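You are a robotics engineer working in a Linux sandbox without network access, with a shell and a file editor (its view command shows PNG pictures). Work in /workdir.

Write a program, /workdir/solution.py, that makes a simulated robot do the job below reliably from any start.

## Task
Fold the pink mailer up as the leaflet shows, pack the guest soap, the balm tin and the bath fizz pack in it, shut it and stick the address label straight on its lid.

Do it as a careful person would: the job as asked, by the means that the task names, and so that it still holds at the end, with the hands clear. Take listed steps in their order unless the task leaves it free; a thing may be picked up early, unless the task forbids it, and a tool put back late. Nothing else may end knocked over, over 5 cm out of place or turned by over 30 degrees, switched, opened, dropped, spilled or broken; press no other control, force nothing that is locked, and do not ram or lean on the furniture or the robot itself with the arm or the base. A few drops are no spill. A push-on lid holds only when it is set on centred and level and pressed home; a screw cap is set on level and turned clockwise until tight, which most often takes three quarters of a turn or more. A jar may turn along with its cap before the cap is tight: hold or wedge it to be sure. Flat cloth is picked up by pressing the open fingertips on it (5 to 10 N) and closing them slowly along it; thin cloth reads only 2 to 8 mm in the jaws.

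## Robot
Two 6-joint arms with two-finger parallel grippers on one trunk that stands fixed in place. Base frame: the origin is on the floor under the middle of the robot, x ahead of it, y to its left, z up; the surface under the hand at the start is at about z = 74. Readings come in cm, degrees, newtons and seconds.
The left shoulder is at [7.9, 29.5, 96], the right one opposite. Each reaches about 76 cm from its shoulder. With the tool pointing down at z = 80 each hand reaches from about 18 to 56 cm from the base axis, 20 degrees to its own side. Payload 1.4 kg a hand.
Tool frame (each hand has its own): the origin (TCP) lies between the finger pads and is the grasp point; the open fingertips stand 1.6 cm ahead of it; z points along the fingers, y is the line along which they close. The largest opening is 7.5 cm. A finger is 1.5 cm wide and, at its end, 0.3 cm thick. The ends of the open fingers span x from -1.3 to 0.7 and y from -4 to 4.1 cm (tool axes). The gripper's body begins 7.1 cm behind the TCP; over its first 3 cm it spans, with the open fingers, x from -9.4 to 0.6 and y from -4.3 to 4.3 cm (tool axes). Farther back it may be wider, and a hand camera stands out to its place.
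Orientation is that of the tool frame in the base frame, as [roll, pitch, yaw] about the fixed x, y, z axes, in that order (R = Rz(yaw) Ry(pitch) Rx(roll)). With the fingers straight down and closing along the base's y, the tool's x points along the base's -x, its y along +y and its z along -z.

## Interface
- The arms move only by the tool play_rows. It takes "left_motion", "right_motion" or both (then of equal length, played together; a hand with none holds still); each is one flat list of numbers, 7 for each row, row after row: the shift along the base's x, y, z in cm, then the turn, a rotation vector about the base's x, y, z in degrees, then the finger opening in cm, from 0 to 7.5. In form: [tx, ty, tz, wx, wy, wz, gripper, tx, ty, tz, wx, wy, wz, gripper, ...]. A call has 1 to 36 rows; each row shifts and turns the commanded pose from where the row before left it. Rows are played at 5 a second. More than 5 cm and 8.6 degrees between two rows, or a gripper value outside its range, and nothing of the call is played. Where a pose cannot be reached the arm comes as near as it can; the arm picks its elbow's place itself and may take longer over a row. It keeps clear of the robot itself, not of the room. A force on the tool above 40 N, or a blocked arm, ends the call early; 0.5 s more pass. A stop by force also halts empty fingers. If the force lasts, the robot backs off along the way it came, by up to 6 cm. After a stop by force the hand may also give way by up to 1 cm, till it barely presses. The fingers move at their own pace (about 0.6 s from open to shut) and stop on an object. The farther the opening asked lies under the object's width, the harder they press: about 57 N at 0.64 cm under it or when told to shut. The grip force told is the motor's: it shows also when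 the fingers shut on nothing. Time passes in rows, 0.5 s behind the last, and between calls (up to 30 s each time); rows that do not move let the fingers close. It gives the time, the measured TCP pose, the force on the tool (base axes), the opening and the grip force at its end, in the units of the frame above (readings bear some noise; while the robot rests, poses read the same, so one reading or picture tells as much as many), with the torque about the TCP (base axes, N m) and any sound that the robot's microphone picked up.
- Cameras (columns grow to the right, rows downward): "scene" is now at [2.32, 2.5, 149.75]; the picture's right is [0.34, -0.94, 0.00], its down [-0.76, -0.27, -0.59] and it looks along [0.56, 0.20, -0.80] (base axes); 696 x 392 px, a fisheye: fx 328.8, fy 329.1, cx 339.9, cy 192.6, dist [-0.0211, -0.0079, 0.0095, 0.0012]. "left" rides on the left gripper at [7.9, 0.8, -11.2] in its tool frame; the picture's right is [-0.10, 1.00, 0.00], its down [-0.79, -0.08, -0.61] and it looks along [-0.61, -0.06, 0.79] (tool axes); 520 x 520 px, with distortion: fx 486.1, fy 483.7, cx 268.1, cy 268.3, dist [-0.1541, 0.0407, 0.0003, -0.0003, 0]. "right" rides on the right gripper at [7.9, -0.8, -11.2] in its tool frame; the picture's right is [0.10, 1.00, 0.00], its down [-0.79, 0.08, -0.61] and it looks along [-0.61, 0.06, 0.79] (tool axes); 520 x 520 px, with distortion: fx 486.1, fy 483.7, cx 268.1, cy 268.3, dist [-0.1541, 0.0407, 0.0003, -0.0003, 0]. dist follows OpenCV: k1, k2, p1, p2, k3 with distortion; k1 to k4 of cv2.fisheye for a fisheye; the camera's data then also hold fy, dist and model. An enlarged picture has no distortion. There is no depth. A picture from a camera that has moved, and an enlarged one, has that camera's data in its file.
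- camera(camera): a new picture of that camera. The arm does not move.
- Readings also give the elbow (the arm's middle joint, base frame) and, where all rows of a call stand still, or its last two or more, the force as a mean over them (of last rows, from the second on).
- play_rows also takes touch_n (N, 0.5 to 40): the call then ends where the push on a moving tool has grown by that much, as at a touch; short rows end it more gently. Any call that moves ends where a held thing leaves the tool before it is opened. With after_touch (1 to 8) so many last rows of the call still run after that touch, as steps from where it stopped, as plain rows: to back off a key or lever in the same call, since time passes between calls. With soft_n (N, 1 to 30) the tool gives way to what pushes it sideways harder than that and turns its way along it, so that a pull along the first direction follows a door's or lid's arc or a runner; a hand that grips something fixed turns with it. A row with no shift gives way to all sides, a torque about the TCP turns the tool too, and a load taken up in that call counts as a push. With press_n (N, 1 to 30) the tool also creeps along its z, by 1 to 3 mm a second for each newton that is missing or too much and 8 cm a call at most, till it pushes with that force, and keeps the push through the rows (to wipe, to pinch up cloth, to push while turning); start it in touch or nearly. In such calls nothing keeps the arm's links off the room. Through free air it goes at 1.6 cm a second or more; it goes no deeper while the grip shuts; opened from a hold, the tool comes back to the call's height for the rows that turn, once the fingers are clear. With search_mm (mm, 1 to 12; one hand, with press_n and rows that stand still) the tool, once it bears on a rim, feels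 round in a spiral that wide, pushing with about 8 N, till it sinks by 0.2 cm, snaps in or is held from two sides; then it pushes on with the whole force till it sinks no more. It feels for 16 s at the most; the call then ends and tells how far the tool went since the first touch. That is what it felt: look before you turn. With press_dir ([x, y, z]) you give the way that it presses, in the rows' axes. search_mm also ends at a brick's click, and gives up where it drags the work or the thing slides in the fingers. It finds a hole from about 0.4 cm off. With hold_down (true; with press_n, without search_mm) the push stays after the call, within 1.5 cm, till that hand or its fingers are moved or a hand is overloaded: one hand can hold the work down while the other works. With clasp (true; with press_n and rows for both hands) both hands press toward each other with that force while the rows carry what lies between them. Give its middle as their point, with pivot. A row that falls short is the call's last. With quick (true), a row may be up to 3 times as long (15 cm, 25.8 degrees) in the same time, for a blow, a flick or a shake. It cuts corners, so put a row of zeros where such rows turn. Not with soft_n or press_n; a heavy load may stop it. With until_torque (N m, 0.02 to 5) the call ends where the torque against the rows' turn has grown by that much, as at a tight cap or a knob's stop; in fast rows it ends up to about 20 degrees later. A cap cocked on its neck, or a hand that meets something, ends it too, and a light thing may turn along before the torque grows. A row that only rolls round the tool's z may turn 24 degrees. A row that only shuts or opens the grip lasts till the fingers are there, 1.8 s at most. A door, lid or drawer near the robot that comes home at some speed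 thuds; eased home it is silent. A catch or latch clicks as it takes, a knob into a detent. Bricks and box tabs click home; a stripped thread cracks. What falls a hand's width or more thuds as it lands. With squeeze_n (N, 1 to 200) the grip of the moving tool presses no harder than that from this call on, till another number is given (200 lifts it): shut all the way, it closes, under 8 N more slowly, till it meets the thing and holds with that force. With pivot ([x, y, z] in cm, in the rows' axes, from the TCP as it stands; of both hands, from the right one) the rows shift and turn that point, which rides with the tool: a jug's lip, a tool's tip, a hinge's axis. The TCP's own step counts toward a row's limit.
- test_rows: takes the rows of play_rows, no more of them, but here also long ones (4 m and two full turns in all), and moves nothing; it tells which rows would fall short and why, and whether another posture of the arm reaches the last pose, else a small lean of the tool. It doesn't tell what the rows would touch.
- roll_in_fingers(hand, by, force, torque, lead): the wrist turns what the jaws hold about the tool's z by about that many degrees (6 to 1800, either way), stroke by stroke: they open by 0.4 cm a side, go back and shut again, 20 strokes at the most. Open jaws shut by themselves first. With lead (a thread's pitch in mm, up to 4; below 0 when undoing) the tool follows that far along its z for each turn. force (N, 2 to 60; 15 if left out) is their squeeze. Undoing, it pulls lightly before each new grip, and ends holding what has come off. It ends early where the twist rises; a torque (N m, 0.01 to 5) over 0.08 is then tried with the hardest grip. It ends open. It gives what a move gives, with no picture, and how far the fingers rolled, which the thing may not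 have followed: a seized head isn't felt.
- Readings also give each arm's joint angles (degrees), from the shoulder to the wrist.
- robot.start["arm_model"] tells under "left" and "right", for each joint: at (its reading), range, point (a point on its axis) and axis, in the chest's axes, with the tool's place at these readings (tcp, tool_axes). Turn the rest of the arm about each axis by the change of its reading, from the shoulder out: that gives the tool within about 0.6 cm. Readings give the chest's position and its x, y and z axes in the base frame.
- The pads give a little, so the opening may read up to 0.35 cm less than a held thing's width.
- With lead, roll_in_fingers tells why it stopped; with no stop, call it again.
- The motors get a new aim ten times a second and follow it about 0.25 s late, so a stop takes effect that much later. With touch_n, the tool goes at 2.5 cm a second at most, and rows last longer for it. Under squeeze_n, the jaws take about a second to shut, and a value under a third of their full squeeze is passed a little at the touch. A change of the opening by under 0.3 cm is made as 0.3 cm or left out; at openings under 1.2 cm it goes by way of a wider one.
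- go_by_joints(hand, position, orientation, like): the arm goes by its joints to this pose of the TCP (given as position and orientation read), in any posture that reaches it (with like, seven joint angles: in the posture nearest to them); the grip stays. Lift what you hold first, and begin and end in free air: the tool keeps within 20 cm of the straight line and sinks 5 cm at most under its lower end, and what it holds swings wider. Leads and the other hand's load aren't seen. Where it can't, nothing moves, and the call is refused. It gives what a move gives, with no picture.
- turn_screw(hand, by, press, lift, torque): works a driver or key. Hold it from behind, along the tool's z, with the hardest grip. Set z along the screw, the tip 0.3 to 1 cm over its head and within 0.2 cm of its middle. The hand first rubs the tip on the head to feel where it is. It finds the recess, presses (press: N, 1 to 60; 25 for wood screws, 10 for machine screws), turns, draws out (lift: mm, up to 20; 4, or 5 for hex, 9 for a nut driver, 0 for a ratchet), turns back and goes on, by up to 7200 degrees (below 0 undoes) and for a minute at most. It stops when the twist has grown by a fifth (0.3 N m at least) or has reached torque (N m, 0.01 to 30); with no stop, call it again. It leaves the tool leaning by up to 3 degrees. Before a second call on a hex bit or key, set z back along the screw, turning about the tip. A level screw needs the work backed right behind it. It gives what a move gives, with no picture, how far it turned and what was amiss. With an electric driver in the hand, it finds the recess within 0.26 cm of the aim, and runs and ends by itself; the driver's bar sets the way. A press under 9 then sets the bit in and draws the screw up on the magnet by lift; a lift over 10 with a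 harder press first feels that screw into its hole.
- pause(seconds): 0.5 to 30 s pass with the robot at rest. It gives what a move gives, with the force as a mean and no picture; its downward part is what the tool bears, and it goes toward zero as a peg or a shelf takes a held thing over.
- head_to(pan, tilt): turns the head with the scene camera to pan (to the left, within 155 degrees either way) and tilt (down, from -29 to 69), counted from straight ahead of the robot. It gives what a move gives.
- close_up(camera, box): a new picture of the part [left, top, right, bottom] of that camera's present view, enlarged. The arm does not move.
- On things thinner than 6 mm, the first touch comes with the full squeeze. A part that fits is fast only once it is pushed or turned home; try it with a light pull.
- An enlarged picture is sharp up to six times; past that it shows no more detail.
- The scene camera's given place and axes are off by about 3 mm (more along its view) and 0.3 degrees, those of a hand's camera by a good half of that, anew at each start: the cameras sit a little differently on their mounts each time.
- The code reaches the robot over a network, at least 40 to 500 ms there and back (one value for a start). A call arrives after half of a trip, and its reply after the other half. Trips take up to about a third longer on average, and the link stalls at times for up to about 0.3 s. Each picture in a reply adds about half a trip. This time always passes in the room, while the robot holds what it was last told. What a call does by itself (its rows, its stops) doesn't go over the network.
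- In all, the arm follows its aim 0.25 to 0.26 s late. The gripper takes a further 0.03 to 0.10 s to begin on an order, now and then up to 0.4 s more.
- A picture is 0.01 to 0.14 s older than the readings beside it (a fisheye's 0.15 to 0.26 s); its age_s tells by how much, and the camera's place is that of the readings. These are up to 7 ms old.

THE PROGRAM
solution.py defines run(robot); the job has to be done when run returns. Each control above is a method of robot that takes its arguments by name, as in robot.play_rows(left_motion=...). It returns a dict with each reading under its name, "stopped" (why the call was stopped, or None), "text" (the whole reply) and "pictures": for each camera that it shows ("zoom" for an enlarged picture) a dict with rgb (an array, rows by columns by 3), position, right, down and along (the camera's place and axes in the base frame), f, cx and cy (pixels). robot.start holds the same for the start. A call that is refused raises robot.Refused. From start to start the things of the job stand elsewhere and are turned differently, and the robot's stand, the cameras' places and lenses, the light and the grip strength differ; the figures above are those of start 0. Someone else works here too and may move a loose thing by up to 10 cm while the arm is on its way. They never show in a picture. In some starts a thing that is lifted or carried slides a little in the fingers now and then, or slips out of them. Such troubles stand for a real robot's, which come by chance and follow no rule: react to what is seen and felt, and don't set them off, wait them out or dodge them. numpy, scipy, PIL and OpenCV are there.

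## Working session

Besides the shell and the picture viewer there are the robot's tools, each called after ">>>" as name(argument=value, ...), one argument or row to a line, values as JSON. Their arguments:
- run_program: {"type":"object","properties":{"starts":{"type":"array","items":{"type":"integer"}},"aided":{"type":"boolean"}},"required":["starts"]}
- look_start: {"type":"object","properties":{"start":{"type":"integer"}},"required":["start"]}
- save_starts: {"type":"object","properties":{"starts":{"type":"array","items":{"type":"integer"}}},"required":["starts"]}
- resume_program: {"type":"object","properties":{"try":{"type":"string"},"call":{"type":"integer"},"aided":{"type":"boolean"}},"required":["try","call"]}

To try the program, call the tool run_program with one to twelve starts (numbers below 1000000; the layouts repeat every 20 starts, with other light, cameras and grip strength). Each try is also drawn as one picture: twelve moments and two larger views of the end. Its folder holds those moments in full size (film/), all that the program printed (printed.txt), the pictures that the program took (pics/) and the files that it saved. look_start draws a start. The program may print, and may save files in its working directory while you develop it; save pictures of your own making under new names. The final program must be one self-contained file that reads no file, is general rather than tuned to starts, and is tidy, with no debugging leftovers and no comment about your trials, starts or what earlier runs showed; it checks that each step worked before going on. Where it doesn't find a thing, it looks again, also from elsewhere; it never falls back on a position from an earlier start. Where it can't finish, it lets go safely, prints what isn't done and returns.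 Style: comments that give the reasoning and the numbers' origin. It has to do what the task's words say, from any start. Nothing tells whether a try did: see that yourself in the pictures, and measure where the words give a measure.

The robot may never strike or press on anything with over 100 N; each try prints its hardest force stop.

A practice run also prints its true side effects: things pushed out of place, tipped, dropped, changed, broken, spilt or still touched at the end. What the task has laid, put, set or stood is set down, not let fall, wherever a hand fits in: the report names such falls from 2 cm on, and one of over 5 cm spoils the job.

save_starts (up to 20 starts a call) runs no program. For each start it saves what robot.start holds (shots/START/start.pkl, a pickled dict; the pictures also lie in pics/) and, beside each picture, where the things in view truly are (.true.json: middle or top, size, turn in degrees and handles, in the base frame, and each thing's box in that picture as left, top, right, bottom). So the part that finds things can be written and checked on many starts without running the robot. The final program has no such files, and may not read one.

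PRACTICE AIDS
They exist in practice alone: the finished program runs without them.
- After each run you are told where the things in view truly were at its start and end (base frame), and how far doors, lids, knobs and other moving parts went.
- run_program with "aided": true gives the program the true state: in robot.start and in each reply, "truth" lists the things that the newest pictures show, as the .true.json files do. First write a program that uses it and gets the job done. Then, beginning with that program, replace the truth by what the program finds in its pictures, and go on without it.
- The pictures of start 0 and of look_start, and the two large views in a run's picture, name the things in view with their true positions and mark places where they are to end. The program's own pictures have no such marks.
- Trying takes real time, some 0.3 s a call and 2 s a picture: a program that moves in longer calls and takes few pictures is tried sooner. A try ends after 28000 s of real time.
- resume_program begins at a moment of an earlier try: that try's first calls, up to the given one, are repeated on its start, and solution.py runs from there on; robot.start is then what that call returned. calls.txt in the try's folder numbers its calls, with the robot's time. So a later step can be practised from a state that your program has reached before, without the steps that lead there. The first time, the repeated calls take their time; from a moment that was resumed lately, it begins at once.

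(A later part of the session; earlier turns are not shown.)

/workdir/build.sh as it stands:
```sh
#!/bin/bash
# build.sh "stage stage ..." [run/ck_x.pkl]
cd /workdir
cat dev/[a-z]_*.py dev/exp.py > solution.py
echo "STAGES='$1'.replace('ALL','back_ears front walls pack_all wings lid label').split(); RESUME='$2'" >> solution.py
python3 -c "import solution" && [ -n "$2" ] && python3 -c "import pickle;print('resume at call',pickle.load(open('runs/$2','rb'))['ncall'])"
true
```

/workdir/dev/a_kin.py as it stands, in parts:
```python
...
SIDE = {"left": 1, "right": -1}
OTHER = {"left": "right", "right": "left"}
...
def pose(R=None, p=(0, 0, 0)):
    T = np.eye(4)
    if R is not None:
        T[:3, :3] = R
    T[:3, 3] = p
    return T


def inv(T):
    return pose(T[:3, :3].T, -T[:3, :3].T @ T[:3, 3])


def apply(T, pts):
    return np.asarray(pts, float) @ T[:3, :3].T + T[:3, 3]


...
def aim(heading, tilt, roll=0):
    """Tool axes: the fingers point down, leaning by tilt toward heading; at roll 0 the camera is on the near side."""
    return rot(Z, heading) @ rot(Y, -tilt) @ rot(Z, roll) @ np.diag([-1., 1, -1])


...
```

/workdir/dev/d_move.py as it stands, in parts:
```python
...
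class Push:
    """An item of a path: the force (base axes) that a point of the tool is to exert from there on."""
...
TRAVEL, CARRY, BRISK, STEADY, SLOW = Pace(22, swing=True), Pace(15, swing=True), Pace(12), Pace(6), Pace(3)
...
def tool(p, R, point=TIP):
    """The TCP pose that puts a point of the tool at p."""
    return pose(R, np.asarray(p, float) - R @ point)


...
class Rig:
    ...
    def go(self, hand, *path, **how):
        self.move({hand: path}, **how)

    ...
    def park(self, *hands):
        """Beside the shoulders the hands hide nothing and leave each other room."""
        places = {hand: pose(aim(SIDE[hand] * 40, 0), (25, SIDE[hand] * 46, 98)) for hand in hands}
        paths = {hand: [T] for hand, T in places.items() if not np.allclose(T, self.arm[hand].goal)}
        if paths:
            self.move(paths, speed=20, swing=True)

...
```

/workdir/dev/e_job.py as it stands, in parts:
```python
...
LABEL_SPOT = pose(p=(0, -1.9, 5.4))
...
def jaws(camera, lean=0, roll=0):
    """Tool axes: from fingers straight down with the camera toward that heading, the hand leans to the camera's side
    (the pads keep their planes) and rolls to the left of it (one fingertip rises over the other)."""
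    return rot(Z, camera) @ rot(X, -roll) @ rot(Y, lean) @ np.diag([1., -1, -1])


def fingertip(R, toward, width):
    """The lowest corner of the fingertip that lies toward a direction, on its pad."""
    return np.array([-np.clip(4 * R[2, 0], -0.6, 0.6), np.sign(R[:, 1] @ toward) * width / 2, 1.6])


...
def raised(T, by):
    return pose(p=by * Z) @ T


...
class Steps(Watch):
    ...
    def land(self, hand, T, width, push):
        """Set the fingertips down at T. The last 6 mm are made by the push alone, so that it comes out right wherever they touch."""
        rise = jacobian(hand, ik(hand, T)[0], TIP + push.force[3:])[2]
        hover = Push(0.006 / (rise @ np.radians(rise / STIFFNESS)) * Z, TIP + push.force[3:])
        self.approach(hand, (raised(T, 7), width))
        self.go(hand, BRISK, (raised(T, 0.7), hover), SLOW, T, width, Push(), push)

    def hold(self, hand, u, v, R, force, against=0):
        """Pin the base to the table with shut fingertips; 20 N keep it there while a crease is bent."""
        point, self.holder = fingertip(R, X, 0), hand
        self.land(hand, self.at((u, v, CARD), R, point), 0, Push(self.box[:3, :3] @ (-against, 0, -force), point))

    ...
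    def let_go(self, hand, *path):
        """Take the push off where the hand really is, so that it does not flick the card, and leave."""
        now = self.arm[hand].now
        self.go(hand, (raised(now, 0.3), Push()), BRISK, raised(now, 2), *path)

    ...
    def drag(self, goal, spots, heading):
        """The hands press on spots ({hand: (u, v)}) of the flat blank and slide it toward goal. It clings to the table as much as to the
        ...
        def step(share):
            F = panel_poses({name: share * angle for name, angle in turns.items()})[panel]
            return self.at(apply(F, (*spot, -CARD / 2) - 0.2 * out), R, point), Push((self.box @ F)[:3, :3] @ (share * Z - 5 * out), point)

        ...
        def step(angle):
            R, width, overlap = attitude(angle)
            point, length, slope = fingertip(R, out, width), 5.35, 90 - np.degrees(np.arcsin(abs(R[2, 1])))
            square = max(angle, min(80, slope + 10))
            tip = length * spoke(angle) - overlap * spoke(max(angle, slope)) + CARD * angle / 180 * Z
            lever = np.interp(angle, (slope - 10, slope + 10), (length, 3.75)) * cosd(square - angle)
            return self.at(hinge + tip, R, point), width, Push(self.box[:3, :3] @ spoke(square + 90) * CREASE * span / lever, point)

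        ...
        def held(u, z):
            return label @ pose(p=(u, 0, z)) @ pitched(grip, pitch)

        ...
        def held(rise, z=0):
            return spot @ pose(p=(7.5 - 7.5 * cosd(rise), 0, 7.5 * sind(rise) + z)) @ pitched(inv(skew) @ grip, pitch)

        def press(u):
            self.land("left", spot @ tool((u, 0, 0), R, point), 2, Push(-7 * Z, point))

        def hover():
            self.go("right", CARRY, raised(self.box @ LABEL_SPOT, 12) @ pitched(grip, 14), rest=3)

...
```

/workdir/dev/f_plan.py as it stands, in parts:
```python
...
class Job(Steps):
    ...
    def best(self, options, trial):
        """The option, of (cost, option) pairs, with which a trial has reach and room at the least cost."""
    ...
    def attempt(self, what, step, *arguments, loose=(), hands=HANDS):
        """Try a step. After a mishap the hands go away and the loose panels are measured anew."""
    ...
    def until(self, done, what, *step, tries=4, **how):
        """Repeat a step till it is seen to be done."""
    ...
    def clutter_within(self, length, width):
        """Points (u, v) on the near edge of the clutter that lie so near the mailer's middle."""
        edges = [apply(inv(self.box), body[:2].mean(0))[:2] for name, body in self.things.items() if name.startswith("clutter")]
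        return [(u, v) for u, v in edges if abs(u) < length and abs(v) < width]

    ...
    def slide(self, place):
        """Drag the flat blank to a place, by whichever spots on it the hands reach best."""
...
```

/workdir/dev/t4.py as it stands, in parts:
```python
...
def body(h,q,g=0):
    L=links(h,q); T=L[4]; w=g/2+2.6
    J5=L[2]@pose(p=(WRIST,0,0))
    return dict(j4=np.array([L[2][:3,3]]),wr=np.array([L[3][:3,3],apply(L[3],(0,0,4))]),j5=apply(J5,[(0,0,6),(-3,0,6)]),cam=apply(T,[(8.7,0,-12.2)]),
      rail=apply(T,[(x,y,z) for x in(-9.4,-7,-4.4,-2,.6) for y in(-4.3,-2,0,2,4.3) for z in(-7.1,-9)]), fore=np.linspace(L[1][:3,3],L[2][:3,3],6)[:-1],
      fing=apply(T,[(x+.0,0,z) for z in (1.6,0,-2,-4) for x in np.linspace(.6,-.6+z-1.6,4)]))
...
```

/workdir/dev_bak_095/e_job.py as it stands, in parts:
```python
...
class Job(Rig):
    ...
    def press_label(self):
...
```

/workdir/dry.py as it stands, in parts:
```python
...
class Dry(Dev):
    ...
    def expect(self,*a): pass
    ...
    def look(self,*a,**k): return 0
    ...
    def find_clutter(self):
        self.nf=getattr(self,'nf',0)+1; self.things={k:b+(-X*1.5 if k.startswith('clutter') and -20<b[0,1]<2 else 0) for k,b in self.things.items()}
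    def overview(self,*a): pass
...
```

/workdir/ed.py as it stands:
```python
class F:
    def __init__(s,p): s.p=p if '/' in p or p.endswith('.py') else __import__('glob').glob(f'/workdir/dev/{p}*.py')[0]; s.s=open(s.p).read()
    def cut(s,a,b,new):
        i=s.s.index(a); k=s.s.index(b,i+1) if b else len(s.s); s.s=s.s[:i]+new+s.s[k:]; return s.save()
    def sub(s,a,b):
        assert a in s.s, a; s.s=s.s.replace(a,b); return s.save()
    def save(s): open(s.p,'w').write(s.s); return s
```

```bash
cd /workdir && PYTHONPATH=. python3 - <<'E'
from ed import F
f=F('f_')
f.cut('''    def clutter_within(self''','''    def slide(self''','''    def clutter_within(self, length, width):
        """The strips of clutter whose near edges lie so near the mailer's middle, as {name: (u, v)}."""
        edges = {name: apply(inv(self.box), body[:2].mean(0))[:2] for name, body in self.things.items() if name.startswith("clutter")}
        return {name: (u, v) for name, (u, v) in edges.items() if abs(u) < length and abs(v) < width}

    def uncovered(self):
        """Whether tuck and wings are free."""
        self.find_clutter()
        return not self.clutter_within(25.5, 7) | self.clutter_within(19, 11)

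    def uncover(self):
        """What lies on the blank's far end would ride along with it. So one hand pins it to the table behind the tuck, and the other draws the
        blank out, by the overlap and 6 cm more for a cloth's stretch."""
        cover = self.clutter_within(30, 13)
        u, v = np.transpose(list(cover.values()))
        goal = self.box @ pose(p=(u.min() - 33) * X)

        def work(job, option):
            hand, R, aside, spot = option
            job.hold(hand, 29.2, v.mean() + aside * SIDE[hand], R, 7)
            job.until(lambda: (inv(goal) @ job.box)[0, 3] < 1.5, "draw the mailer out", job.drag, goal, {OTHER[hand]: spot}, 95, hands=[OTHER[hand]], tries=6)
            job.let_go(hand, raised(job.arm[hand].now, 8))
            job.park(hand)

        for name in self.clutter_within(45, 15):
            del self.things[name]
        options = [(tilt / 100 + aside / 6 + off / 3, (hand, aim(-heading * SIDE[hand], tilt, roll), aside, (-2, -off * SIDE[hand])))
                   for hand in HANDS for heading in (10, 20, 30) for tilt in range(44, 66, 7) for roll in (90, -90) for aside in (0, 3) for off in (0, 2)]
        work(self, self.best(options, work))

''')
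E
sed -i 's/self.things={k:b+(-X\*1.5 if/self.allc=getattr(self,"allc",dict(self.things)); self.things={k:b for k,b in self.things.items() if k[0]!="c"}|{k:b for k,b in self.allc.items() if k[0]=="c"}; _={k:b+(-X*1.5 if/' dry.py
DBG=1 python3 dry.py "survey back_ears" 2 2>&1 | tail -30 | cut -c1-250
```

```text
   best back_ears 4.7 ['right', [0.8, 0.1, -0.5], 0, (-2, 0)] {'feeder:hold': 2.1, 'feeder:drag': 2.1}
2 survey t=3 
   back_ears t=161 table=0.7[6]@14 card=0.7[3, 4]@3
```

```bash
cd /workdir && PYTHONPATH=. python3 - <<'E'
from ed import F
e=F('e_')
e.cut('''    def stick_label(self''','''        def held(rise''','''    def press_label(self, u, camera=80):
        """The left fingertips press on the label, so far behind its middle."""
        R = jaws(camera, 45)
        point = fingertip(R, X, 0)
        self.land("left", self.box @ LABEL_SPOT @ tool((u, 0, 0), R, point), 2, Push(-7 * Z, point))

    def smooth_label(self):
        self.press_label(-2.2)
        self.let_go("left", raised(self.arm["left"].now, 8))
        self.park("left")

    def stick_label(self, grip, pitch):
        """The head checks how the label sits in the fingers. Its far end is laid down first, and the left hand presses on it while the right lets go
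        and draws out."""
        arm, skew, low = self.arm["right"], np.eye(4), np.interp(-grip[0, 0], (0.35, 0.7), (5, 17))

''')
e.cut('''        def press(u):''','''        def hover():''','')
e.cut('''        press(2.5)''',None,'''        self.press_label(2.5, np.interp(grip[1, 2], (-0.7, 0.1), (50, 100)))
        self.go("right", SLOW, (held(low, 0.3), 1.4), 1.4, pose(p=-4.2 * spot[:3, 0]) @ held(low, 0.3), rest=0)
        self.let_go("left", raised(self.arm["left"].now, 7))
        self.park("left")
        self.go("right", BRISK, raised(arm.goal, 3), rest=0)
        self.park("right")
''')
f=F('f_')
f.sub('''        """Try a step. After a mishap the hands go away and the loose panels are measured anew."""
        try:
            step(*arguments)
''','''        """Try a step, and tell whether it went through. After a mishap the hands go away and the loose panels are measured anew."""
        try:
            step(*arguments)
            return True
''')
f.sub('''            self.look(*loose)

    def until''','''            self.look(*loose)
            return False

    def until''')
f.sub('''            job.stick_label(grip, second)
''','''            job.stick_label(grip, second)
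            job.smooth_label()
''')
f.sub('''self.move_label, tries=3)
''','''self.move_label, tries=3)
        self.expect(any(self.attempt("press the label on", self.smooth_label) for _ in range(3)), "could not press the label on")
''')
E
./build.sh "prepare x_v ALL"; DBG=1 timeout 550 ./D ALL 6 11 7 13
```

```text
11: best wings 1.9 [(48.0, 3.0, 0), None] {reach:fold_tuck: 0.0}
7: best back_ears 1.5 [(32.0, -6.0, 0), None] {} best front 2.2 [(40.0, -6.0, -10), left] {} best front 2.4 [(40.0, -6.0, -10), left] {clutter:park: 0.2} best front 1.4 [(40.0, -6.0, -10), left] {} best front 1.4 [(40.0, -6.0, -10), right] {} best front 1.4 [(40.0, -6.0, -10), left] {} best walls 2.0 [(43.0, 0.0, -10), right] {board:stroke: 0.0, bath:roll_over: 0.2} best pack_all 1.0 [0, 0, 0] {bath:take_gift: 0.7} best wings 1.9 [(48.0, 3.0, 0), None] {reach:fold_tuck: 0.0}
6: best back_ears 3.7 [(26.0, 6.0, 0), None] {clutter:stroke: 1.4} best back_ears 1.0 [{left: (15, 6), right: (0, -14.5)}, 115] {} best back_ears 3.1 [(26.0, 6.0, 0), None] {clutter:stroke: 1.4} best front 3.5 [(36.0, 8.0, 0), right] {trunk:fold_front: 1.6} best front 4.9 [(36.0, 8.0, 0), right] {board:park: 0.6, clutter:park: 0.8, trunk:fold_front: 1.6} best front 2.6 [(36.0, 8.0, 0), right] {trunk:fold_front: 1.6} best front 1.0 [(36.0, 8.0, 0), right] {} best front 1.0 [(36.0, 0.0, 0), left] {} best walls 1.7 [(43.0, 6.0, 0), left] {feeder:roll_over: 0.0} best pack_all 1.3 [180, 0, 0] {bath:take_gift: 0.7} best pack_all 2.1 [0, 0, -16] {} best wings 2.1 [(46.0, 1.0, 10), None] {reach:draw_back: 0.1} best label 5.4 [(-4.1, 1.1, -135), 72, 33, 20] {clutter:swivel: 0.3, clutter:park: 0.3, clutter:take_label: 0.3, feeder:take_label: 0.4, reach:take_label: 0.1, clutter:hover: 0.3, clutter:stick_label: 0.3, clutter:press_label: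 0.3, clutter:smooth_label: 0.3}
13: best back_ears 0.9 [{left: (0, 14.5), right: (0, -14.5)}, 140] {clutter:drag: 0.5} best wings 1.9 [(48.0, 3.0, 0), None] {reach:fold_tuck: 0.0}
```

```bash
cd /workdir && PYTHONPATH=. python3 - <<'E'
from ed import F
F('f_').sub('''            job.smooth_label()
''','')
E
./build.sh "prepare x_v ALL"
```

```text
(no output)
```

>>> run_program(
  starts=[22,38,35,21,23,25,31,33,37,39],
  aided=true,
)

```text
start 22: the program ran to its end; ended at 559 s after 174 calls; force stops 0; side effects: none; picture: runs/120_start22/film.png
truly, at the start (base frame, cm): pink mailer middle [45.6, -5.5, 74.2], turned -87.0 degrees; guest soap middle [43.8, 33.9, 75.9], turned -94.0 degrees; pink mailer inside top [46.0, -5.5, 74.3], turned -87.0 degrees; balm tin middle [51.6, 33.3, 75.8], turned -94.0 degrees; bath fizz pack middle [59.4, 32.7, 76.0], turned -94.0 degrees; address label middle [48.0, -34.4, 81.5], turned -65.0 degrees; label feeder middle [51.4, -32.7, 77.7], turned -65.0 degrees; pink mailer right inner wall middle [46.6, -22.9, 74.2], turned to -0.0 degrees (shut 90.0, open 0.0); pink mailer right wall top middle [46.4, -20.0, 74.2], turned to -0.0 degrees (shut 90.0, open 0.0); pink mailer right front ear middle [38.1, -16.9, 74.2], turned to 0.0 degrees (shut 90.0, open 0.0); gift board middle [51.6, 33.3, 74.4], turned -94.0 degrees; pink mailer right outer wall middle [46.3, -17.0, 74.2], turned to 0.0 degrees (shut 90.0, open 0.0); pink mailer right back ear middle [54.4, -16.0, 74.2], turned to -0.0 degrees (shut 90.0, open 0.0)
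truly, at the end (base frame, cm): pink mailer middle [43.8, -6.3, 74.2], turned -86.0 degrees; pink mailer inside top [44.2, -6.2, 74.3], turned -86.0 degrees; address label middle [48.0, -34.4, 81.5], turned -65.0 degrees; label feeder middle [51.4, -32.7, 77.7], turned -65.0 degrees; pink mailer right inner wall middle [45.1, -23.6, 74.2], turned to 0.0 degrees (shut 90.0, open 0.0); pink mailer right front ear middle [36.5, -17.8, 74.2], turned to 0.1 degrees (shut 90.0, open 0.0); pink mailer right wall top middle [44.9, -20.7, 74.2], turned to 0.0 degrees (shut 90.0, open 0.0); pink mailer right outer wall middle [44.7, -17.7, 74.2], turned to 0.0 degrees (shut 90.0, open 0.0)
truly, parts that move: pink mailer right inner wall turns from 90 (shut) to 0 (open) degrees: -0 at the start, -0 to -0 on the way, 0 at the end; pink mailer right wall top turns from 90 (shut) to 0 (open) degrees: -0 at the start, -0 to -0 on the way, 0 at the end; pink mailer right front ear turns from 90 (shut) to 0 (open) degrees: 0 at the start, 0 to 0.1 on the way, 0.1 at the end; pink mailer right outer wall turns from 90 (shut) to 0 (open) degrees: 0 at the start, 0 to 0 on the way, 0 at the end; pink mailer right back ear turns from 90 (shut) to 0 (open) degrees: -0 at the start, -0 to -0 on the way, -0 at the end; pink mailer front wall turns from 90 (shut) to 0 (open) degrees: 0.1 at the start, 0 to 0.1 on the way, 0 at the end; pink mailer left front ear turns from 90 (shut) to 0 (open) degrees: 0.3 at the start, 0.2 to 0.3 on the way, 0.2 at the end; pink mailer back wall turns from 90 (shut) to 0 (open) degrees: 0.3 at the start, 0.2 to 0.3 on the way, 0.3 at the end

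start 38: the program ran to its end; ended at 852 s after 396 calls; force stops 0; side effects: none; picture: runs/120_start38/film.png
truly, at the start (base frame, cm): pink mailer middle [32.5, -9.6, 74.1], turned -64.0 degrees; guest soap middle [35.2, 19.8, 75.9], turned -41.0 degrees; pink mailer inside top [32.8, -9.5, 74.3], turned -64.0 degrees; balm tin middle [40.3, 25.7, 75.8], turned -41.0 degrees; bath fizz pack middle [45.4, 31.6, 76.0], turned -41.0 degrees; address label middle [42.5, -37.9, 81.5], turned -119.0 degrees; pink mailer front wall middle [25.1, -13.3, 74.1], turned to 0.0 degrees (shut 90.0, open 0.0); pink mailer right outer wall middle [37.6, -19.9, 74.1], turned to -0.0 degrees (shut 90.0, open 0.0); pink mailer right front ear middle [30.1, -23.1, 74.1], turned to -0.0 degrees (shut 90.0, open 0.0); pink mailer back wall middle [39.9, -5.9, 74.1], turned to -0.0 degrees (shut 90.0, open 0.0); pink mailer right wall top middle [38.9, -22.6, 74.1], turned to 0.0 degrees (shut 90.0, open 0.0); pink mailer left outer wall middle [27.4, 0.7, 74.1], turned to -0.0 degrees (shut 90.0, open 0.0); pink mailer left front ear middle [20.3, -3.5, 74.1], turned to -0.0 degrees (shut 90.0, open 0.0); pink mailer right back ear middle [44.7, -15.8, 74.1], turned to 0.0 degrees (shut 90.0, open 0.0); pink mailer right inner wall middle [40.2, -25.2, 74.1], turned to 0.0 degrees (shut 90.0, open 0.0); pink mailer left wall top middle [26.0, 3.3, 74.1], turned to 0.0 degrees (shut 90.0, open 0.0)
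truly, at the end (base frame, cm): pink mailer middle [48.9, 3.4, 74.1], turned -89.0 degrees; address label middle [49.0, 1.5, 79.4], turned -89.0 degrees; label feeder middle [45.8, -39.7, 77.7], turned -119.0 degrees; gift board middle [40.3, 25.7, 74.4], turned -41.0 degrees; pink mailer left front ear middle [45.5, 11.9, 76.7], turned to 89.5 degrees (shut 90.0, open 0.0)
truly, parts that move: pink mailer front wall turns from 90 (shut) to 0 (open) degrees: 0 at the start, 0 to 144.9 on the way, 89.2 at the end; pink mailer right outer wall turns from 90 (shut) to 0 (open) degrees: -0 at the start, -0.3 to 90.5 on the way, 89.5 at the end; pink mailer right front ear turns from 90 (shut) to 0 (open) degrees: -0 at the start, -24.1 to 168.4 on the way, 89.5 at the end; pink mailer back wall turns from 90 (shut) to 0 (open) degrees: -0 at the start, -0 to 91.3 on the way, 91.3 at the end; pink mailer right wall top turns from 90 (shut) to 0 (open) degrees: 0 at the start, 0 to 99.5 on the way, 81.9 at the end; pink mailer left outer wall turns from 90 (shut) to 0 (open) degrees: -0 at the start, -0.9 to 90.5 on the way, 89.5 at the end; pink mailer left front ear turns from 90 (shut) to 0 (open) degrees: -0 at the start, -21.1 to 171.7 on the way, 89.5 at the end; pink mailer right back ear turns from 90 (shut) to 0 (open) degrees: 0 at the start, 0 to 169.3 on the way, 89.5 at the end

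start 35: the program ran to its end; ended at 883 s after 399 calls; force stops 0; side effects: none; picture: runs/120_start35/film.png
truly, at the start (base frame, cm): pink mailer middle [36.5, 9.5, 74.1], turned -104.0 degrees; guest soap middle [56.3, 47.4, 75.9], turned 117.0 degrees; pink mailer inside top [36.9, 9.4, 74.3], turned -104.0 degrees; balm tin middle [49.3, 43.9, 75.8], turned 117.0 degrees; bath fizz pack middle [42.3, 40.4, 76.0], turned 117.0 degrees; pink mailer right front ear middle [25.9, 0.9, 74.1], turned to -0.0 degrees (shut 90.0, open 0.0); pink mailer right outer wall middle [33.7, -1.6, 74.1], turned to -0.0 degrees (shut 90.0, open 0.0); pink mailer right wall top middle [32.9, -4.5, 74.1], turned to 0.0 degrees (shut 90.0, open 0.0); pink mailer right inner wall middle [32.2, -7.3, 74.1], turned to 0.0 degrees (shut 90.0, open 0.0); pink mailer front wall middle [28.5, 11.6, 74.1], turned to 0.0 degrees (shut 90.0, open 0.0); pink mailer right back ear middle [41.7, -3.1, 74.1], turned to 0.0 degrees (shut 90.0, open 0.0); pink mailer back wall middle [44.5, 7.5, 74.1], turned to -0.0 degrees (shut 90.0, open 0.0); pink mailer left front ear middle [31.2, 22.2, 74.1], turned to -0.0 degrees (shut 90.0, open 0.0); pink mailer right lid wing middle [50.2, -3.9, 74.1], turned to 0.0 degrees (shut 90.0, open 0.0); pink mailer left outer wall middle [39.3, 20.7, 74.1], turned to -0.0 degrees (shut 90.0, open 0.0); pink mailer lid middle [52.4, 5.5, 74.1], turned to -0.0 degrees (shut 90.0, open 0.0)
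truly, at the end (base frame, cm): pink mailer middle [47.7, 2.9, 74.1], turned -89.0 degrees; address label middle [47.6, 0.9, 79.4], turned -89.0 degrees; label feeder middle [51.8, -26.6, 77.7], turned -63.0 degrees; pink mailer left front ear middle [44.3, 11.4, 76.7], turned to 89.5 degrees (shut 90.0, open 0.0)
truly, parts that move: pink mailer right front ear turns from 90 (shut) to 0 (open) degrees: -0 at the start, -27.9 to 165.7 on the way, 89.5 at the end; pink mailer right outer wall turns from 90 (shut) to 0 (open) degrees: -0 at the start, -0.8 to 90.5 on the way, 89.5 at the end; pink mailer right wall top turns from 90 (shut) to 0 (open) degrees: 0 at the start, -0.1 to 99.1 on the way, 82.3 at the end; pink mailer right inner wall turns from 90 (shut) to 0 (open) degrees: 0 at the start, 0 to 99.4 on the way, 96.8 at the end; pink mailer front wall turns from 90 (shut) to 0 (open) degrees: 0 at the start, 0 to 146.4 on the way, 89.2 at the end; pink mailer right back ear turns from 90 (shut) to 0 (open) degrees: 0 at the start, 0 to 170.1 on the way, 89.5 at the end; pink mailer back wall turns from 90 (shut) to 0 (open) degrees: -0 at the start, -0 to 91.4 on the way, 91.3 at the end; pink mailer left front ear turns from 90 (shut) to 0 (open) degrees: -0 at the start, -27.9 to 171.2 on the way, 89.5 at the end

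start 21: the program ran to its end; ended at 849 s after 388 calls; force stops 0; side effects: none; picture: runs/120_start21/film.png
truly, at the start (base frame, cm): pink mailer middle [42.6, -5.9, 74.1], turned -102.0 degrees; guest soap middle [55.0, 27.5, 75.9], turned -25.0 degrees; pink mailer inside top [43.0, -6.0, 74.3], turned -102.0 degrees; balm tin middle [58.3, 34.6, 75.8], turned -25.0 degrees; bath fizz pack middle [61.6, 41.7, 76.0], turned -25.0 degrees; address label middle [46.0, -42.4, 81.5], turned -53.0 degrees; pink mailer right front ear middle [32.4, -15.0, 74.1], turned to -0.0 degrees (shut 90.0, open 0.0); pink mailer front wall middle [34.5, -4.2, 74.1], turned to 0.0 degrees (shut 90.0, open 0.0); pink mailer right outer wall middle [40.3, -17.1, 74.1], turned to -0.0 degrees (shut 90.0, open 0.0); pink mailer right wall top middle [39.7, -20.1, 74.1], turned to 0.0 degrees (shut 90.0, open 0.0); pink mailer right inner wall middle [39.1, -22.9, 74.1], turned to 0.0 degrees (shut 90.0, open 0.0); pink mailer left front ear middle [36.9, 6.5, 74.1], turned to -0.0 degrees (shut 90.0, open 0.0); pink mailer right back ear middle [48.4, -18.3, 74.1], turned to 0.0 degrees (shut 90.0, open 0.0); pink mailer back wall middle [50.8, -7.6, 74.1], turned to -0.0 degrees (shut 90.0, open 0.0); pink mailer left outer wall middle [45.0, 5.4, 74.1], turned to -0.0 degrees (shut 90.0, open 0.0); pink mailer left wall top middle [45.6, 8.3, 74.1], turned to 0.0 degrees (shut 90.0, open 0.0)
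truly, at the end (base frame, cm): pink mailer middle [47.5, 4.6, 74.1], turned -85.0 degrees; address label middle [47.2, 2.6, 79.4], turned -85.0 degrees; label feeder middle [49.0, -40.1, 77.7], turned -53.0 degrees; pink mailer left wall top middle [46.7, 13.1, 79.5], turned to 81.2 degrees (shut 90.0, open 0.0); pink mailer left front ear middle [43.5, 12.8, 76.7], turned to 89.5 degrees (shut 90.0, open 0.0); pink mailer left outer wall middle [46.7, 13.4, 76.8], turned to 89.5 degrees (shut 90.0, open 0.0); pink mailer left inner wall middle [46.7, 12.7, 77.0], turned to 98.0 degrees (shut 90.0, open 0.0); pink mailer left lid wing middle [46.8, 12.3, 77.3], turned to 88.8 degrees (shut 90.0, open 0.0)
truly, parts that move: pink mailer right front ear turns from 90 (shut) to 0 (open) degrees: -0 at the start, -32.1 to 171.6 on the way, 89.5 at the end; pink mailer front wall turns from 90 (shut) to 0 (open) degrees: 0 at the start, 0 to 147.8 on the way, 89.2 at the end; pink mailer right outer wall turns from 90 (shut) to 0 (open) degrees: -0 at the start, -1.6 to 90.5 on the way, 89.6 at the end; pink mailer right wall top turns from 90 (shut) to 0 (open) degrees: 0 at the start, -1.1 to 87 on the way, 79.3 at the end; pink mailer right inner wall turns from 90 (shut) to 0 (open) degrees: 0 at the start, -0.9 to 109.2 on the way, 99.8 at the end; pink mailer left front ear turns from 90 (shut) to 0 (open) degrees: -0 at the start, -32.1 to 168.8 on the way, 89.5 at the end; pink mailer right back ear turns from 90 (shut) to 0 (open) degrees: 0 at the start, 0 to 172 on the way, 89.5 at the end; pink mailer back wall turns from 90 (shut) to 0 (open) degrees: -0 at the start, -0 to 91.3 on the way, 91.2 at the end

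start 23: the program ran to its end; ended at 1094 s after 487 calls; force stops 0; side effects: none; picture: runs/120_start23/film.png
truly, at the start (base frame, cm): pink mailer middle [40.3, 3.2, 74.1], turned -57.0 degrees; guest soap middle [41.5, 27.7, 75.9], turned -25.0 degrees; pink mailer inside top [40.7, 3.4, 74.3], turned -57.0 degrees; balm tin middle [44.8, 34.8, 75.8], turned -25.0 degrees; bath fizz pack middle [48.1, 41.9, 76.0], turned -25.0 degrees; address label middle [40.2, -42.4, 81.5], turned -69.0 degrees; pink mailer left inner wall middle [30.8, 17.8, 74.1], turned to 0.0 degrees (shut 90.0, open 0.0); pink mailer left wall top middle [32.4, 15.3, 74.1], turned to 0.0 degrees (shut 90.0, open 0.0); pink mailer right front ear middle [39.5, -10.5, 74.1], turned to -0.0 degrees (shut 90.0, open 0.0); pink mailer left outer wall middle [34.0, 12.8, 74.1], turned to -0.0 degrees (shut 90.0, open 0.0); pink mailer left back ear middle [41.2, 16.8, 74.1], turned to 0.0 degrees (shut 90.0, open 0.0); pink mailer front wall middle [33.4, -1.3, 74.1], turned to 0.0 degrees (shut 90.0, open 0.0); pink mailer left front ear middle [27.5, 7.9, 74.1], turned to -0.0 degrees (shut 90.0, open 0.0); pink mailer right outer wall middle [46.7, -6.4, 74.1], turned to -0.0 degrees (shut 90.0, open 0.0); pink mailer left lid wing middle [48.9, 20.3, 74.1], turned to 0.0 degrees (shut 90.0, open 0.0); pink mailer right wall top middle [48.3, -8.9, 74.1], turned to 0.0 degrees (shut 90.0, open 0.0)
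truly, at the end (base frame, cm): pink mailer middle [48.9, 2.5, 74.1], turned -89.0 degrees; address label middle [49.1, 0.5, 79.4], turned -89.0 degrees; label feeder middle [43.8, -41.1, 77.7], turned -69.0 degrees
truly, parts that move: pink mailer left inner wall turns from 90 (shut) to 0 (open) degrees: 0 at the start, 0 to 103.3 on the way, 98.3 at the end; pink mailer left wall top turns from 90 (shut) to 0 (open) degrees: 0 at the start, -0.1 to 99.5 on the way, 80.8 at the end; pink mailer right front ear turns from 90 (shut) to 0 (open) degrees: -0 at the start, -58.6 to 165.4 on the way, 89.5 at the end; pink mailer left outer wall turns from 90 (shut) to 0 (open) degrees: -0 at the start, -0.2 to 90.5 on the way, 89.5 at the end; pink mailer left back ear turns from 90 (shut) to 0 (open) degrees: 0 at the start, 0 to 167.8 on the way, 89.5 at the end; pink mailer front wall turns from 90 (shut) to 0 (open) degrees: 0 at the start, 0 to 154.7 on the way, 89.3 at the end; pink mailer left front ear turns from 90 (shut) to 0 (open) degrees: -0 at the start, -58.6 to 163.9 on the way, 89.5 at the end; pink mailer right outer wall turns from 90 (shut) to 0 (open) degrees: -0 at the start, -1.3 to 90.5 on the way, 89.5 at the end

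start 25: the program ran to its end; ended at 837 s after 384 calls; force stops 0; side effects: none; picture: runs/120_start25/film.png
truly, at the start (base frame, cm): pink mailer middle [40.2, -1.0, 74.1], turned -87.0 degrees; guest soap middle [48.1, 23.7, 75.9], turned -64.0 degrees; pink mailer inside top [40.6, -1.0, 74.3], turned -87.0 degrees; balm tin middle [55.1, 27.2, 75.8], turned -64.0 degrees; bath fizz pack middle [62.1, 30.6, 76.0], turned -64.0 degrees; address label middle [48.3, -43.4, 81.5], turned -80.0 degrees; pink mailer right front ear middle [32.6, -12.3, 74.1], turned to -0.0 degrees (shut 90.0, open 0.0); pink mailer right outer wall middle [40.7, -12.5, 74.1], turned to -0.0 degrees (shut 90.0, open 0.0); pink mailer right wall top middle [40.9, -15.5, 74.1], turned to 0.0 degrees (shut 90.0, open 0.0); pink mailer front wall middle [32.0, -1.4, 74.1], turned to 0.0 degrees (shut 90.0, open 0.0); pink mailer right inner wall middle [41.0, -18.4, 74.1], turned to 0.0 degrees (shut 90.0, open 0.0); pink mailer right back ear middle [48.9, -11.6, 74.1], turned to 0.0 degrees (shut 90.0, open 0.0); pink mailer back wall middle [48.5, -0.7, 74.1], turned to -0.0 degrees (shut 90.0, open 0.0); pink mailer left front ear middle [31.6, 9.6, 74.1], turned to -0.0 degrees (shut 90.0, open 0.0); pink mailer left outer wall middle [39.7, 10.5, 74.1], turned to -0.0 degrees (shut 90.0, open 0.0); pink mailer right lid wing middle [57.2, -9.9, 74.1], turned to 0.0 degrees (shut 90.0, open 0.0)
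truly, at the end (base frame, cm): pink mailer middle [49.0, 3.2, 74.1], turned -89.0 degrees; address label middle [48.6, 1.0, 79.5], turned -91.0 degrees; label feeder middle [52.1, -42.7, 77.7], turned -80.0 degrees; gift board middle [55.1, 27.2, 74.4], turned -64.0 degrees
truly, parts that move: pink mailer right front ear turns from 90 (shut) to 0 (open) degrees: -0 at the start, -27.6 to 165.7 on the way, 89.5 at the end; pink mailer right outer wall turns from 90 (shut) to 0 (open) degrees: -0 at the start, -0 to 90.5 on the way, 89.5 at the end; pink mailer right wall top turns from 90 (shut) to 0 (open) degrees: 0 at the start, 0 to 99.5 on the way, 82.4 at the end; pink mailer front wall turns from 90 (shut) to 0 (open) degrees: 0 at the start, 0 to 146.2 on the way, 89.3 at the end; pink mailer right inner wall turns from 90 (shut) to 0 (open) degrees: 0 at the start, 0 to 98.6 on the way, 96.7 at the end; pink mailer right back ear turns from 90 (shut) to 0 (open) degrees: 0 at the start, 0 to 171.5 on the way, 89.5 at the end; pink mailer back wall turns from 90 (shut) to 0 (open) degrees: -0 at the start, -0 to 91.2 on the way, 91.1 at the end; pink mailer left front ear turns from 90 (shut) to 0 (open) degrees: -0 at the start, -22.6 to 169.9 on the way, 89.5 at the end

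start 31: the program ran to its end; ended at 925 s after 375 calls; force stops 0; side effects: none; picture: runs/120_start31/film.png
truly, at the start (base frame, cm): pink mailer middle [33.3, 1.5, 74.1], turned -95.0 degrees; guest soap middle [45.3, 34.4, 75.9], turned -127.0 degrees; pink mailer inside top [33.7, 1.5, 74.3], turned -95.0 degrees; balm tin middle [51.6, 29.7, 75.8], turned -127.0 degrees; bath fizz pack middle [57.8, 25.0, 76.0], turned -127.0 degrees; pink mailer right front ear middle [24.2, -8.7, 74.1], turned to -0.0 degrees (shut 90.0, open 0.0); pink mailer right outer wall middle [32.3, -9.9, 74.1], turned to -0.0 degrees (shut 90.0, open 0.0); pink mailer front wall middle [25.1, 2.3, 74.1], turned to -0.0 degrees (shut 90.0, open 0.0); pink mailer right wall top middle [32.1, -12.9, 74.1], turned to 0.0 degrees (shut 90.0, open 0.0); pink mailer right inner wall middle [31.8, -15.8, 74.1], turned to 0.0 degrees (shut 90.0, open 0.0); pink mailer right back ear middle [40.5, -10.1, 74.1], turned to 0.0 degrees (shut 90.0, open 0.0); pink mailer back wall middle [41.6, 0.8, 74.1], turned to -0.0 degrees (shut 90.0, open 0.0); pink mailer left front ear middle [26.2, 13.2, 74.1], turned to -0.0 degrees (shut 90.0, open 0.0); pink mailer left outer wall middle [34.3, 13.0, 74.1], turned to -0.0 degrees (shut 90.0, open 0.0); pink mailer right lid wing middle [49.0, -9.5, 74.1], turned to 0.0 degrees (shut 90.0, open 0.0); pink mailer left wall top middle [34.6, 16.0, 74.1], turned to 0.0 degrees (shut 90.0, open 0.0)
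truly, at the end (base frame, cm): pink mailer middle [49.0, 3.3, 74.1], turned -89.0 degrees; address label middle [48.6, 0.9, 79.4], turned -90.0 degrees; label feeder middle [54.5, -42.2, 77.7], turned -78.0 degrees; pink mailer left front ear middle [45.7, 11.7, 76.7], turned to 89.5 degrees (shut 90.0, open 0.0)
truly, parts that move: pink mailer right front ear turns from 90 (shut) to 0 (open) degrees: -0 at the start, -22.3 to 166.2 on the way, 89.5 at the end; pink mailer right outer wall turns from 90 (shut) to 0 (open) degrees: -0 at the start, -1.2 to 90.4 on the way, 89.5 at the end; pink mailer front wall turns from 90 (shut) to 0 (open) degrees: -0 at the start, -0 to 144.3 on the way, 89.4 at the end; pink mailer right wall top turns from 90 (shut) to 0 (open) degrees: 0 at the start, -0.2 to 98.2 on the way, 81.5 at the end; pink mailer right inner wall turns from 90 (shut) to 0 (open) degrees: 0 at the start, -0.1 to 105.6 on the way, 97.7 at the end; pink mailer right back ear turns from 90 (shut) to 0 (open) degrees: 0 at the start, 0 to 171.6 on the way, 89.5 at the end; pink mailer back wall turns from 90 (shut) to 0 (open) degrees: -0 at the start, -0 to 91.1 on the way, 91.1 at the end; pink mailer left front ear turns from 90 (shut) to 0 (open) degrees: -0 at the start, -22.3 to 172 on the way, 89.5 at the end

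start 33: the program ran to its end; ended at 902 s after 412 calls; force stops 0; side effects: none; picture: runs/120_start33/film.png
truly, at the start (base frame, cm): pink mailer middle [45.2, -1.7, 74.1], turned -135.0 degrees; guest soap middle [36.7, 27.9, 75.9], turned -78.0 degrees; pink mailer inside top [45.5, -2.0, 74.3], turned -135.0 degrees; balm tin middle [44.3, 29.5, 75.8], turned -78.0 degrees; bath fizz pack middle [51.9, 31.2, 76.0], turned -78.0 degrees; address label middle [44.4, -39.2, 81.5], turned -105.0 degrees; label feeder middle [48.1, -40.2, 77.7], turned -105.0 degrees; pink mailer left front ear middle [47.2, 11.8, 74.1], turned to -0.0 degrees (shut 90.0, open 0.0); pink mailer front wall middle [39.3, 4.1, 74.1], turned to 0.0 degrees (shut 90.0, open 0.0); gift board middle [44.3, 29.5, 74.4], turned -78.0 degrees; pink mailer left outer wall middle [53.3, 6.5, 74.1], turned to -0.0 degrees (shut 90.0, open 0.0); pink mailer right front ear middle [31.7, -3.7, 74.1], turned to -0.0 degrees (shut 90.0, open 0.0); pink mailer left wall top middle [55.4, 8.6, 74.1], turned to 0.0 degrees (shut 90.0, open 0.0); pink mailer left inner wall middle [57.5, 10.6, 74.1], turned to 0.0 degrees (shut 90.0, open 0.0); pink mailer right outer wall middle [37.1, -9.8, 74.1], turned to -0.0 degrees (shut 90.0, open 0.0); pink mailer left back ear middle [58.7, 0.3, 74.1], turned to 0.0 degrees (shut 90.0, open 0.0)
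truly, at the end (base frame, cm): pink mailer middle [49.5, 3.2, 74.1], turned -90.0 degrees; address label middle [49.5, 0.9, 79.5], turned -90.0 degrees; label feeder middle [48.1, -40.2, 77.7], turned -105.0 degrees
truly, parts that move: pink mailer left front ear turns from 90 (shut) to 0 (open) degrees: -0 at the start, -37.5 to 165.5 on the way, 89.5 at the end; pink mailer front wall turns from 90 (shut) to 0 (open) degrees: 0 at the start, 0 to 149 on the way, 89.2 at the end; pink mailer left outer wall turns from 90 (shut) to 0 (open) degrees: -0 at the start, -1.2 to 90.5 on the way, 89.5 at the end; pink mailer right front ear turns from 90 (shut) to 0 (open) degrees: -0 at the start, -37.5 to 168 on the way, 89.5 at the end; pink mailer left wall top turns from 90 (shut) to 0 (open) degrees: 0 at the start, -0.7 to 99.5 on the way, 81.5 at the end; pink mailer left inner wall turns from 90 (shut) to 0 (open) degrees: 0 at the start, -0.6 to 99.4 on the way, 97.7 at the end; pink mailer right outer wall turns from 90 (shut) to 0 (open) degrees: -0 at the start, -1.5 to 90.4 on the way, 89.5 at the end; pink mailer left back ear turns from 90 (shut) to 0 (open) degrees: 0 at the start, 0 to 169.4 on the way, 89.5 at the end

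start 37: the program ran to its end; ended at 982 s after 402 calls; force stops 0; side effects: none; picture: runs/120_start37/film.png
truly, at the start (base frame, cm): pink mailer middle [35.4, -3.0, 74.1], turned -102.0 degrees; guest soap middle [37.2, 29.3, 75.9], turned -81.0 degrees; pink mailer inside top [35.8, -3.1, 74.3], turned -102.0 degrees; balm tin middle [44.9, 30.6, 75.8], turned -81.0 degrees; bath fizz pack middle [52.6, 31.8, 76.0], turned -81.0 degrees; address label middle [41.2, -44.3, 81.5], turned -120.0 degrees; gift board middle [44.9, 30.6, 74.4], turned -81.0 degrees; pink mailer right outer wall middle [33.1, -14.3, 74.1], turned to -0.0 degrees (shut 90.0, open 0.0); pink mailer right wall top middle [32.5, -17.2, 74.1], turned to 0.0 degrees (shut 90.0, open 0.0); pink mailer right front ear middle [25.2, -12.1, 74.1], turned to -0.0 degrees (shut 90.0, open 0.0); pink mailer left inner wall middle [39.0, 14.0, 74.1], turned to 0.0 degrees (shut 90.0, open 0.0); pink mailer right inner wall middle [31.9, -20.1, 74.1], turned to 0.0 degrees (shut 90.0, open 0.0); pink mailer left wall top middle [38.4, 11.1, 74.1], turned to 0.0 degrees (shut 90.0, open 0.0); pink mailer right back ear middle [41.2, -15.4, 74.1], turned to 0.0 degrees (shut 90.0, open 0.0); pink mailer front wall middle [27.4, -1.3, 74.1], turned to 0.0 degrees (shut 90.0, open 0.0); pink mailer left front ear middle [29.7, 9.4, 74.1], turned to -0.0 degrees (shut 90.0, open 0.0)
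truly, at the end (base frame, cm): pink mailer middle [50.7, 3.0, 74.1], turned -89.0 degrees; address label middle [50.7, 1.1, 79.4], turned -90.0 degrees; label feeder middle [44.5, -46.1, 77.7], turned -120.0 degrees
truly, parts that move: pink mailer right outer wall turns from 90 (shut) to 0 (open) degrees: -0 at the start, -2 to 90.5 on the way, 89.5 at the end; pink mailer right wall top turns from 90 (shut) to 0 (open) degrees: 0 at the start, -0.3 to 97.7 on the way, 81.7 at the end; pink mailer right front ear turns from 90 (shut) to 0 (open) degrees: -0 at the start, -22.1 to 170.5 on the way, 89.5 at the end; pink mailer left inner wall turns from 90 (shut) to 0 (open) degrees: 0 at the start, 0 to 109.7 on the way, 97.8 at the end; pink mailer right inner wall turns from 90 (shut) to 0 (open) degrees: 0 at the start, 0 to 110.4 on the way, 97.5 at the end; pink mailer left wall top turns from 90 (shut) to 0 (open) degrees: 0 at the start, -0.1 to 98.7 on the way, 81.3 at the end; pink mailer right back ear turns from 90 (shut) to 0 (open) degrees: 0 at the start, 0 to 169.5 on the way, 89.5 at the end; pink mailer front wall turns from 90 (shut) to 0 (open) degrees: 0 at the start, 0 to 144.2 on the way, 89.3 at the end

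start 39: the program ran to its end; ended at 917 s after 394 calls; force stops 0; side effects: none; picture: runs/120_start39/film.png
truly, at the start (base frame, cm): pink mailer middle [41.0, -3.1, 74.1], turned -110.0 degrees; guest soap middle [62.8, 35.9, 75.9], turned 119.0 degrees; pink mailer inside top [41.4, -3.2, 74.3], turned -110.0 degrees; balm tin middle [55.9, 32.2, 75.8], turned 119.0 degrees; bath fizz pack middle [49.1, 28.4, 76.0], turned 119.0 degrees; address label middle [44.6, -40.4, 81.5], turned -69.0 degrees; label feeder middle [48.2, -39.1, 77.7], turned -69.0 degrees; pink mailer right inner wall middle [35.1, -19.4, 74.1], turned to 0.0 degrees (shut 90.0, open 0.0); pink mailer right wall top middle [36.1, -16.7, 74.1], turned to 0.0 degrees (shut 90.0, open 0.0); pink mailer right back ear middle [44.9, -16.2, 74.1], turned to 0.0 degrees (shut 90.0, open 0.0); pink mailer right outer wall middle [37.1, -13.9, 74.1], turned to -0.0 degrees (shut 90.0, open 0.0); gift board middle [55.9, 32.2, 74.4], turned 119.0 degrees; pink mailer right lid wing middle [53.3, -17.7, 74.1], turned to 0.0 degrees (shut 90.0, open 0.0); pink mailer right front ear middle [29.6, -10.6, 74.1], turned to -0.0 degrees (shut 90.0, open 0.0)
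truly, at the end (base frame, cm): pink mailer middle [48.5, 3.2, 74.1], turned -88.0 degrees; address label middle [48.5, 0.7, 79.4], turned -90.0 degrees; label feeder middle [48.2, -39.1, 77.7], turned -69.0 degrees
truly, parts that move: pink mailer right inner wall turns from 90 (shut) to 0 (open) degrees: 0 at the start, 0 to 98.7 on the way, 97.1 at the end; pink mailer right wall top turns from 90 (shut) to 0 (open) degrees: 0 at the start, -0.1 to 99.3 on the way, 82 at the end; pink mailer right back ear turns from 90 (shut) to 0 (open) degrees: 0 at the start, 0 to 171.8 on the way, 89.5 at the end; pink mailer right outer wall turns from 90 (shut) to 0 (open) degrees: -0 at the start, -0.5 to 90.5 on the way, 89.5 at the end; pink mailer right lid wing turns from 90 (shut) to 0 (open) degrees: 0 at the start, 0 to 145.2 on the way, 88.8 at the end; pink mailer right front ear turns from 90 (shut) to 0 (open) degrees: -0 at the start, -26.9 to 167.4 on the way, 89.5 at the end; pink mailer left front ear turns from 90 (shut) to 0 (open) degrees: -0 at the start, -23.8 to 166.2 on the way, 89.5 at the end; pink mailer front wall turns from 90 (shut) to 0 (open) degrees: 0 at the start, 0 to 145.9 on the way, 89.3 at the end
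```

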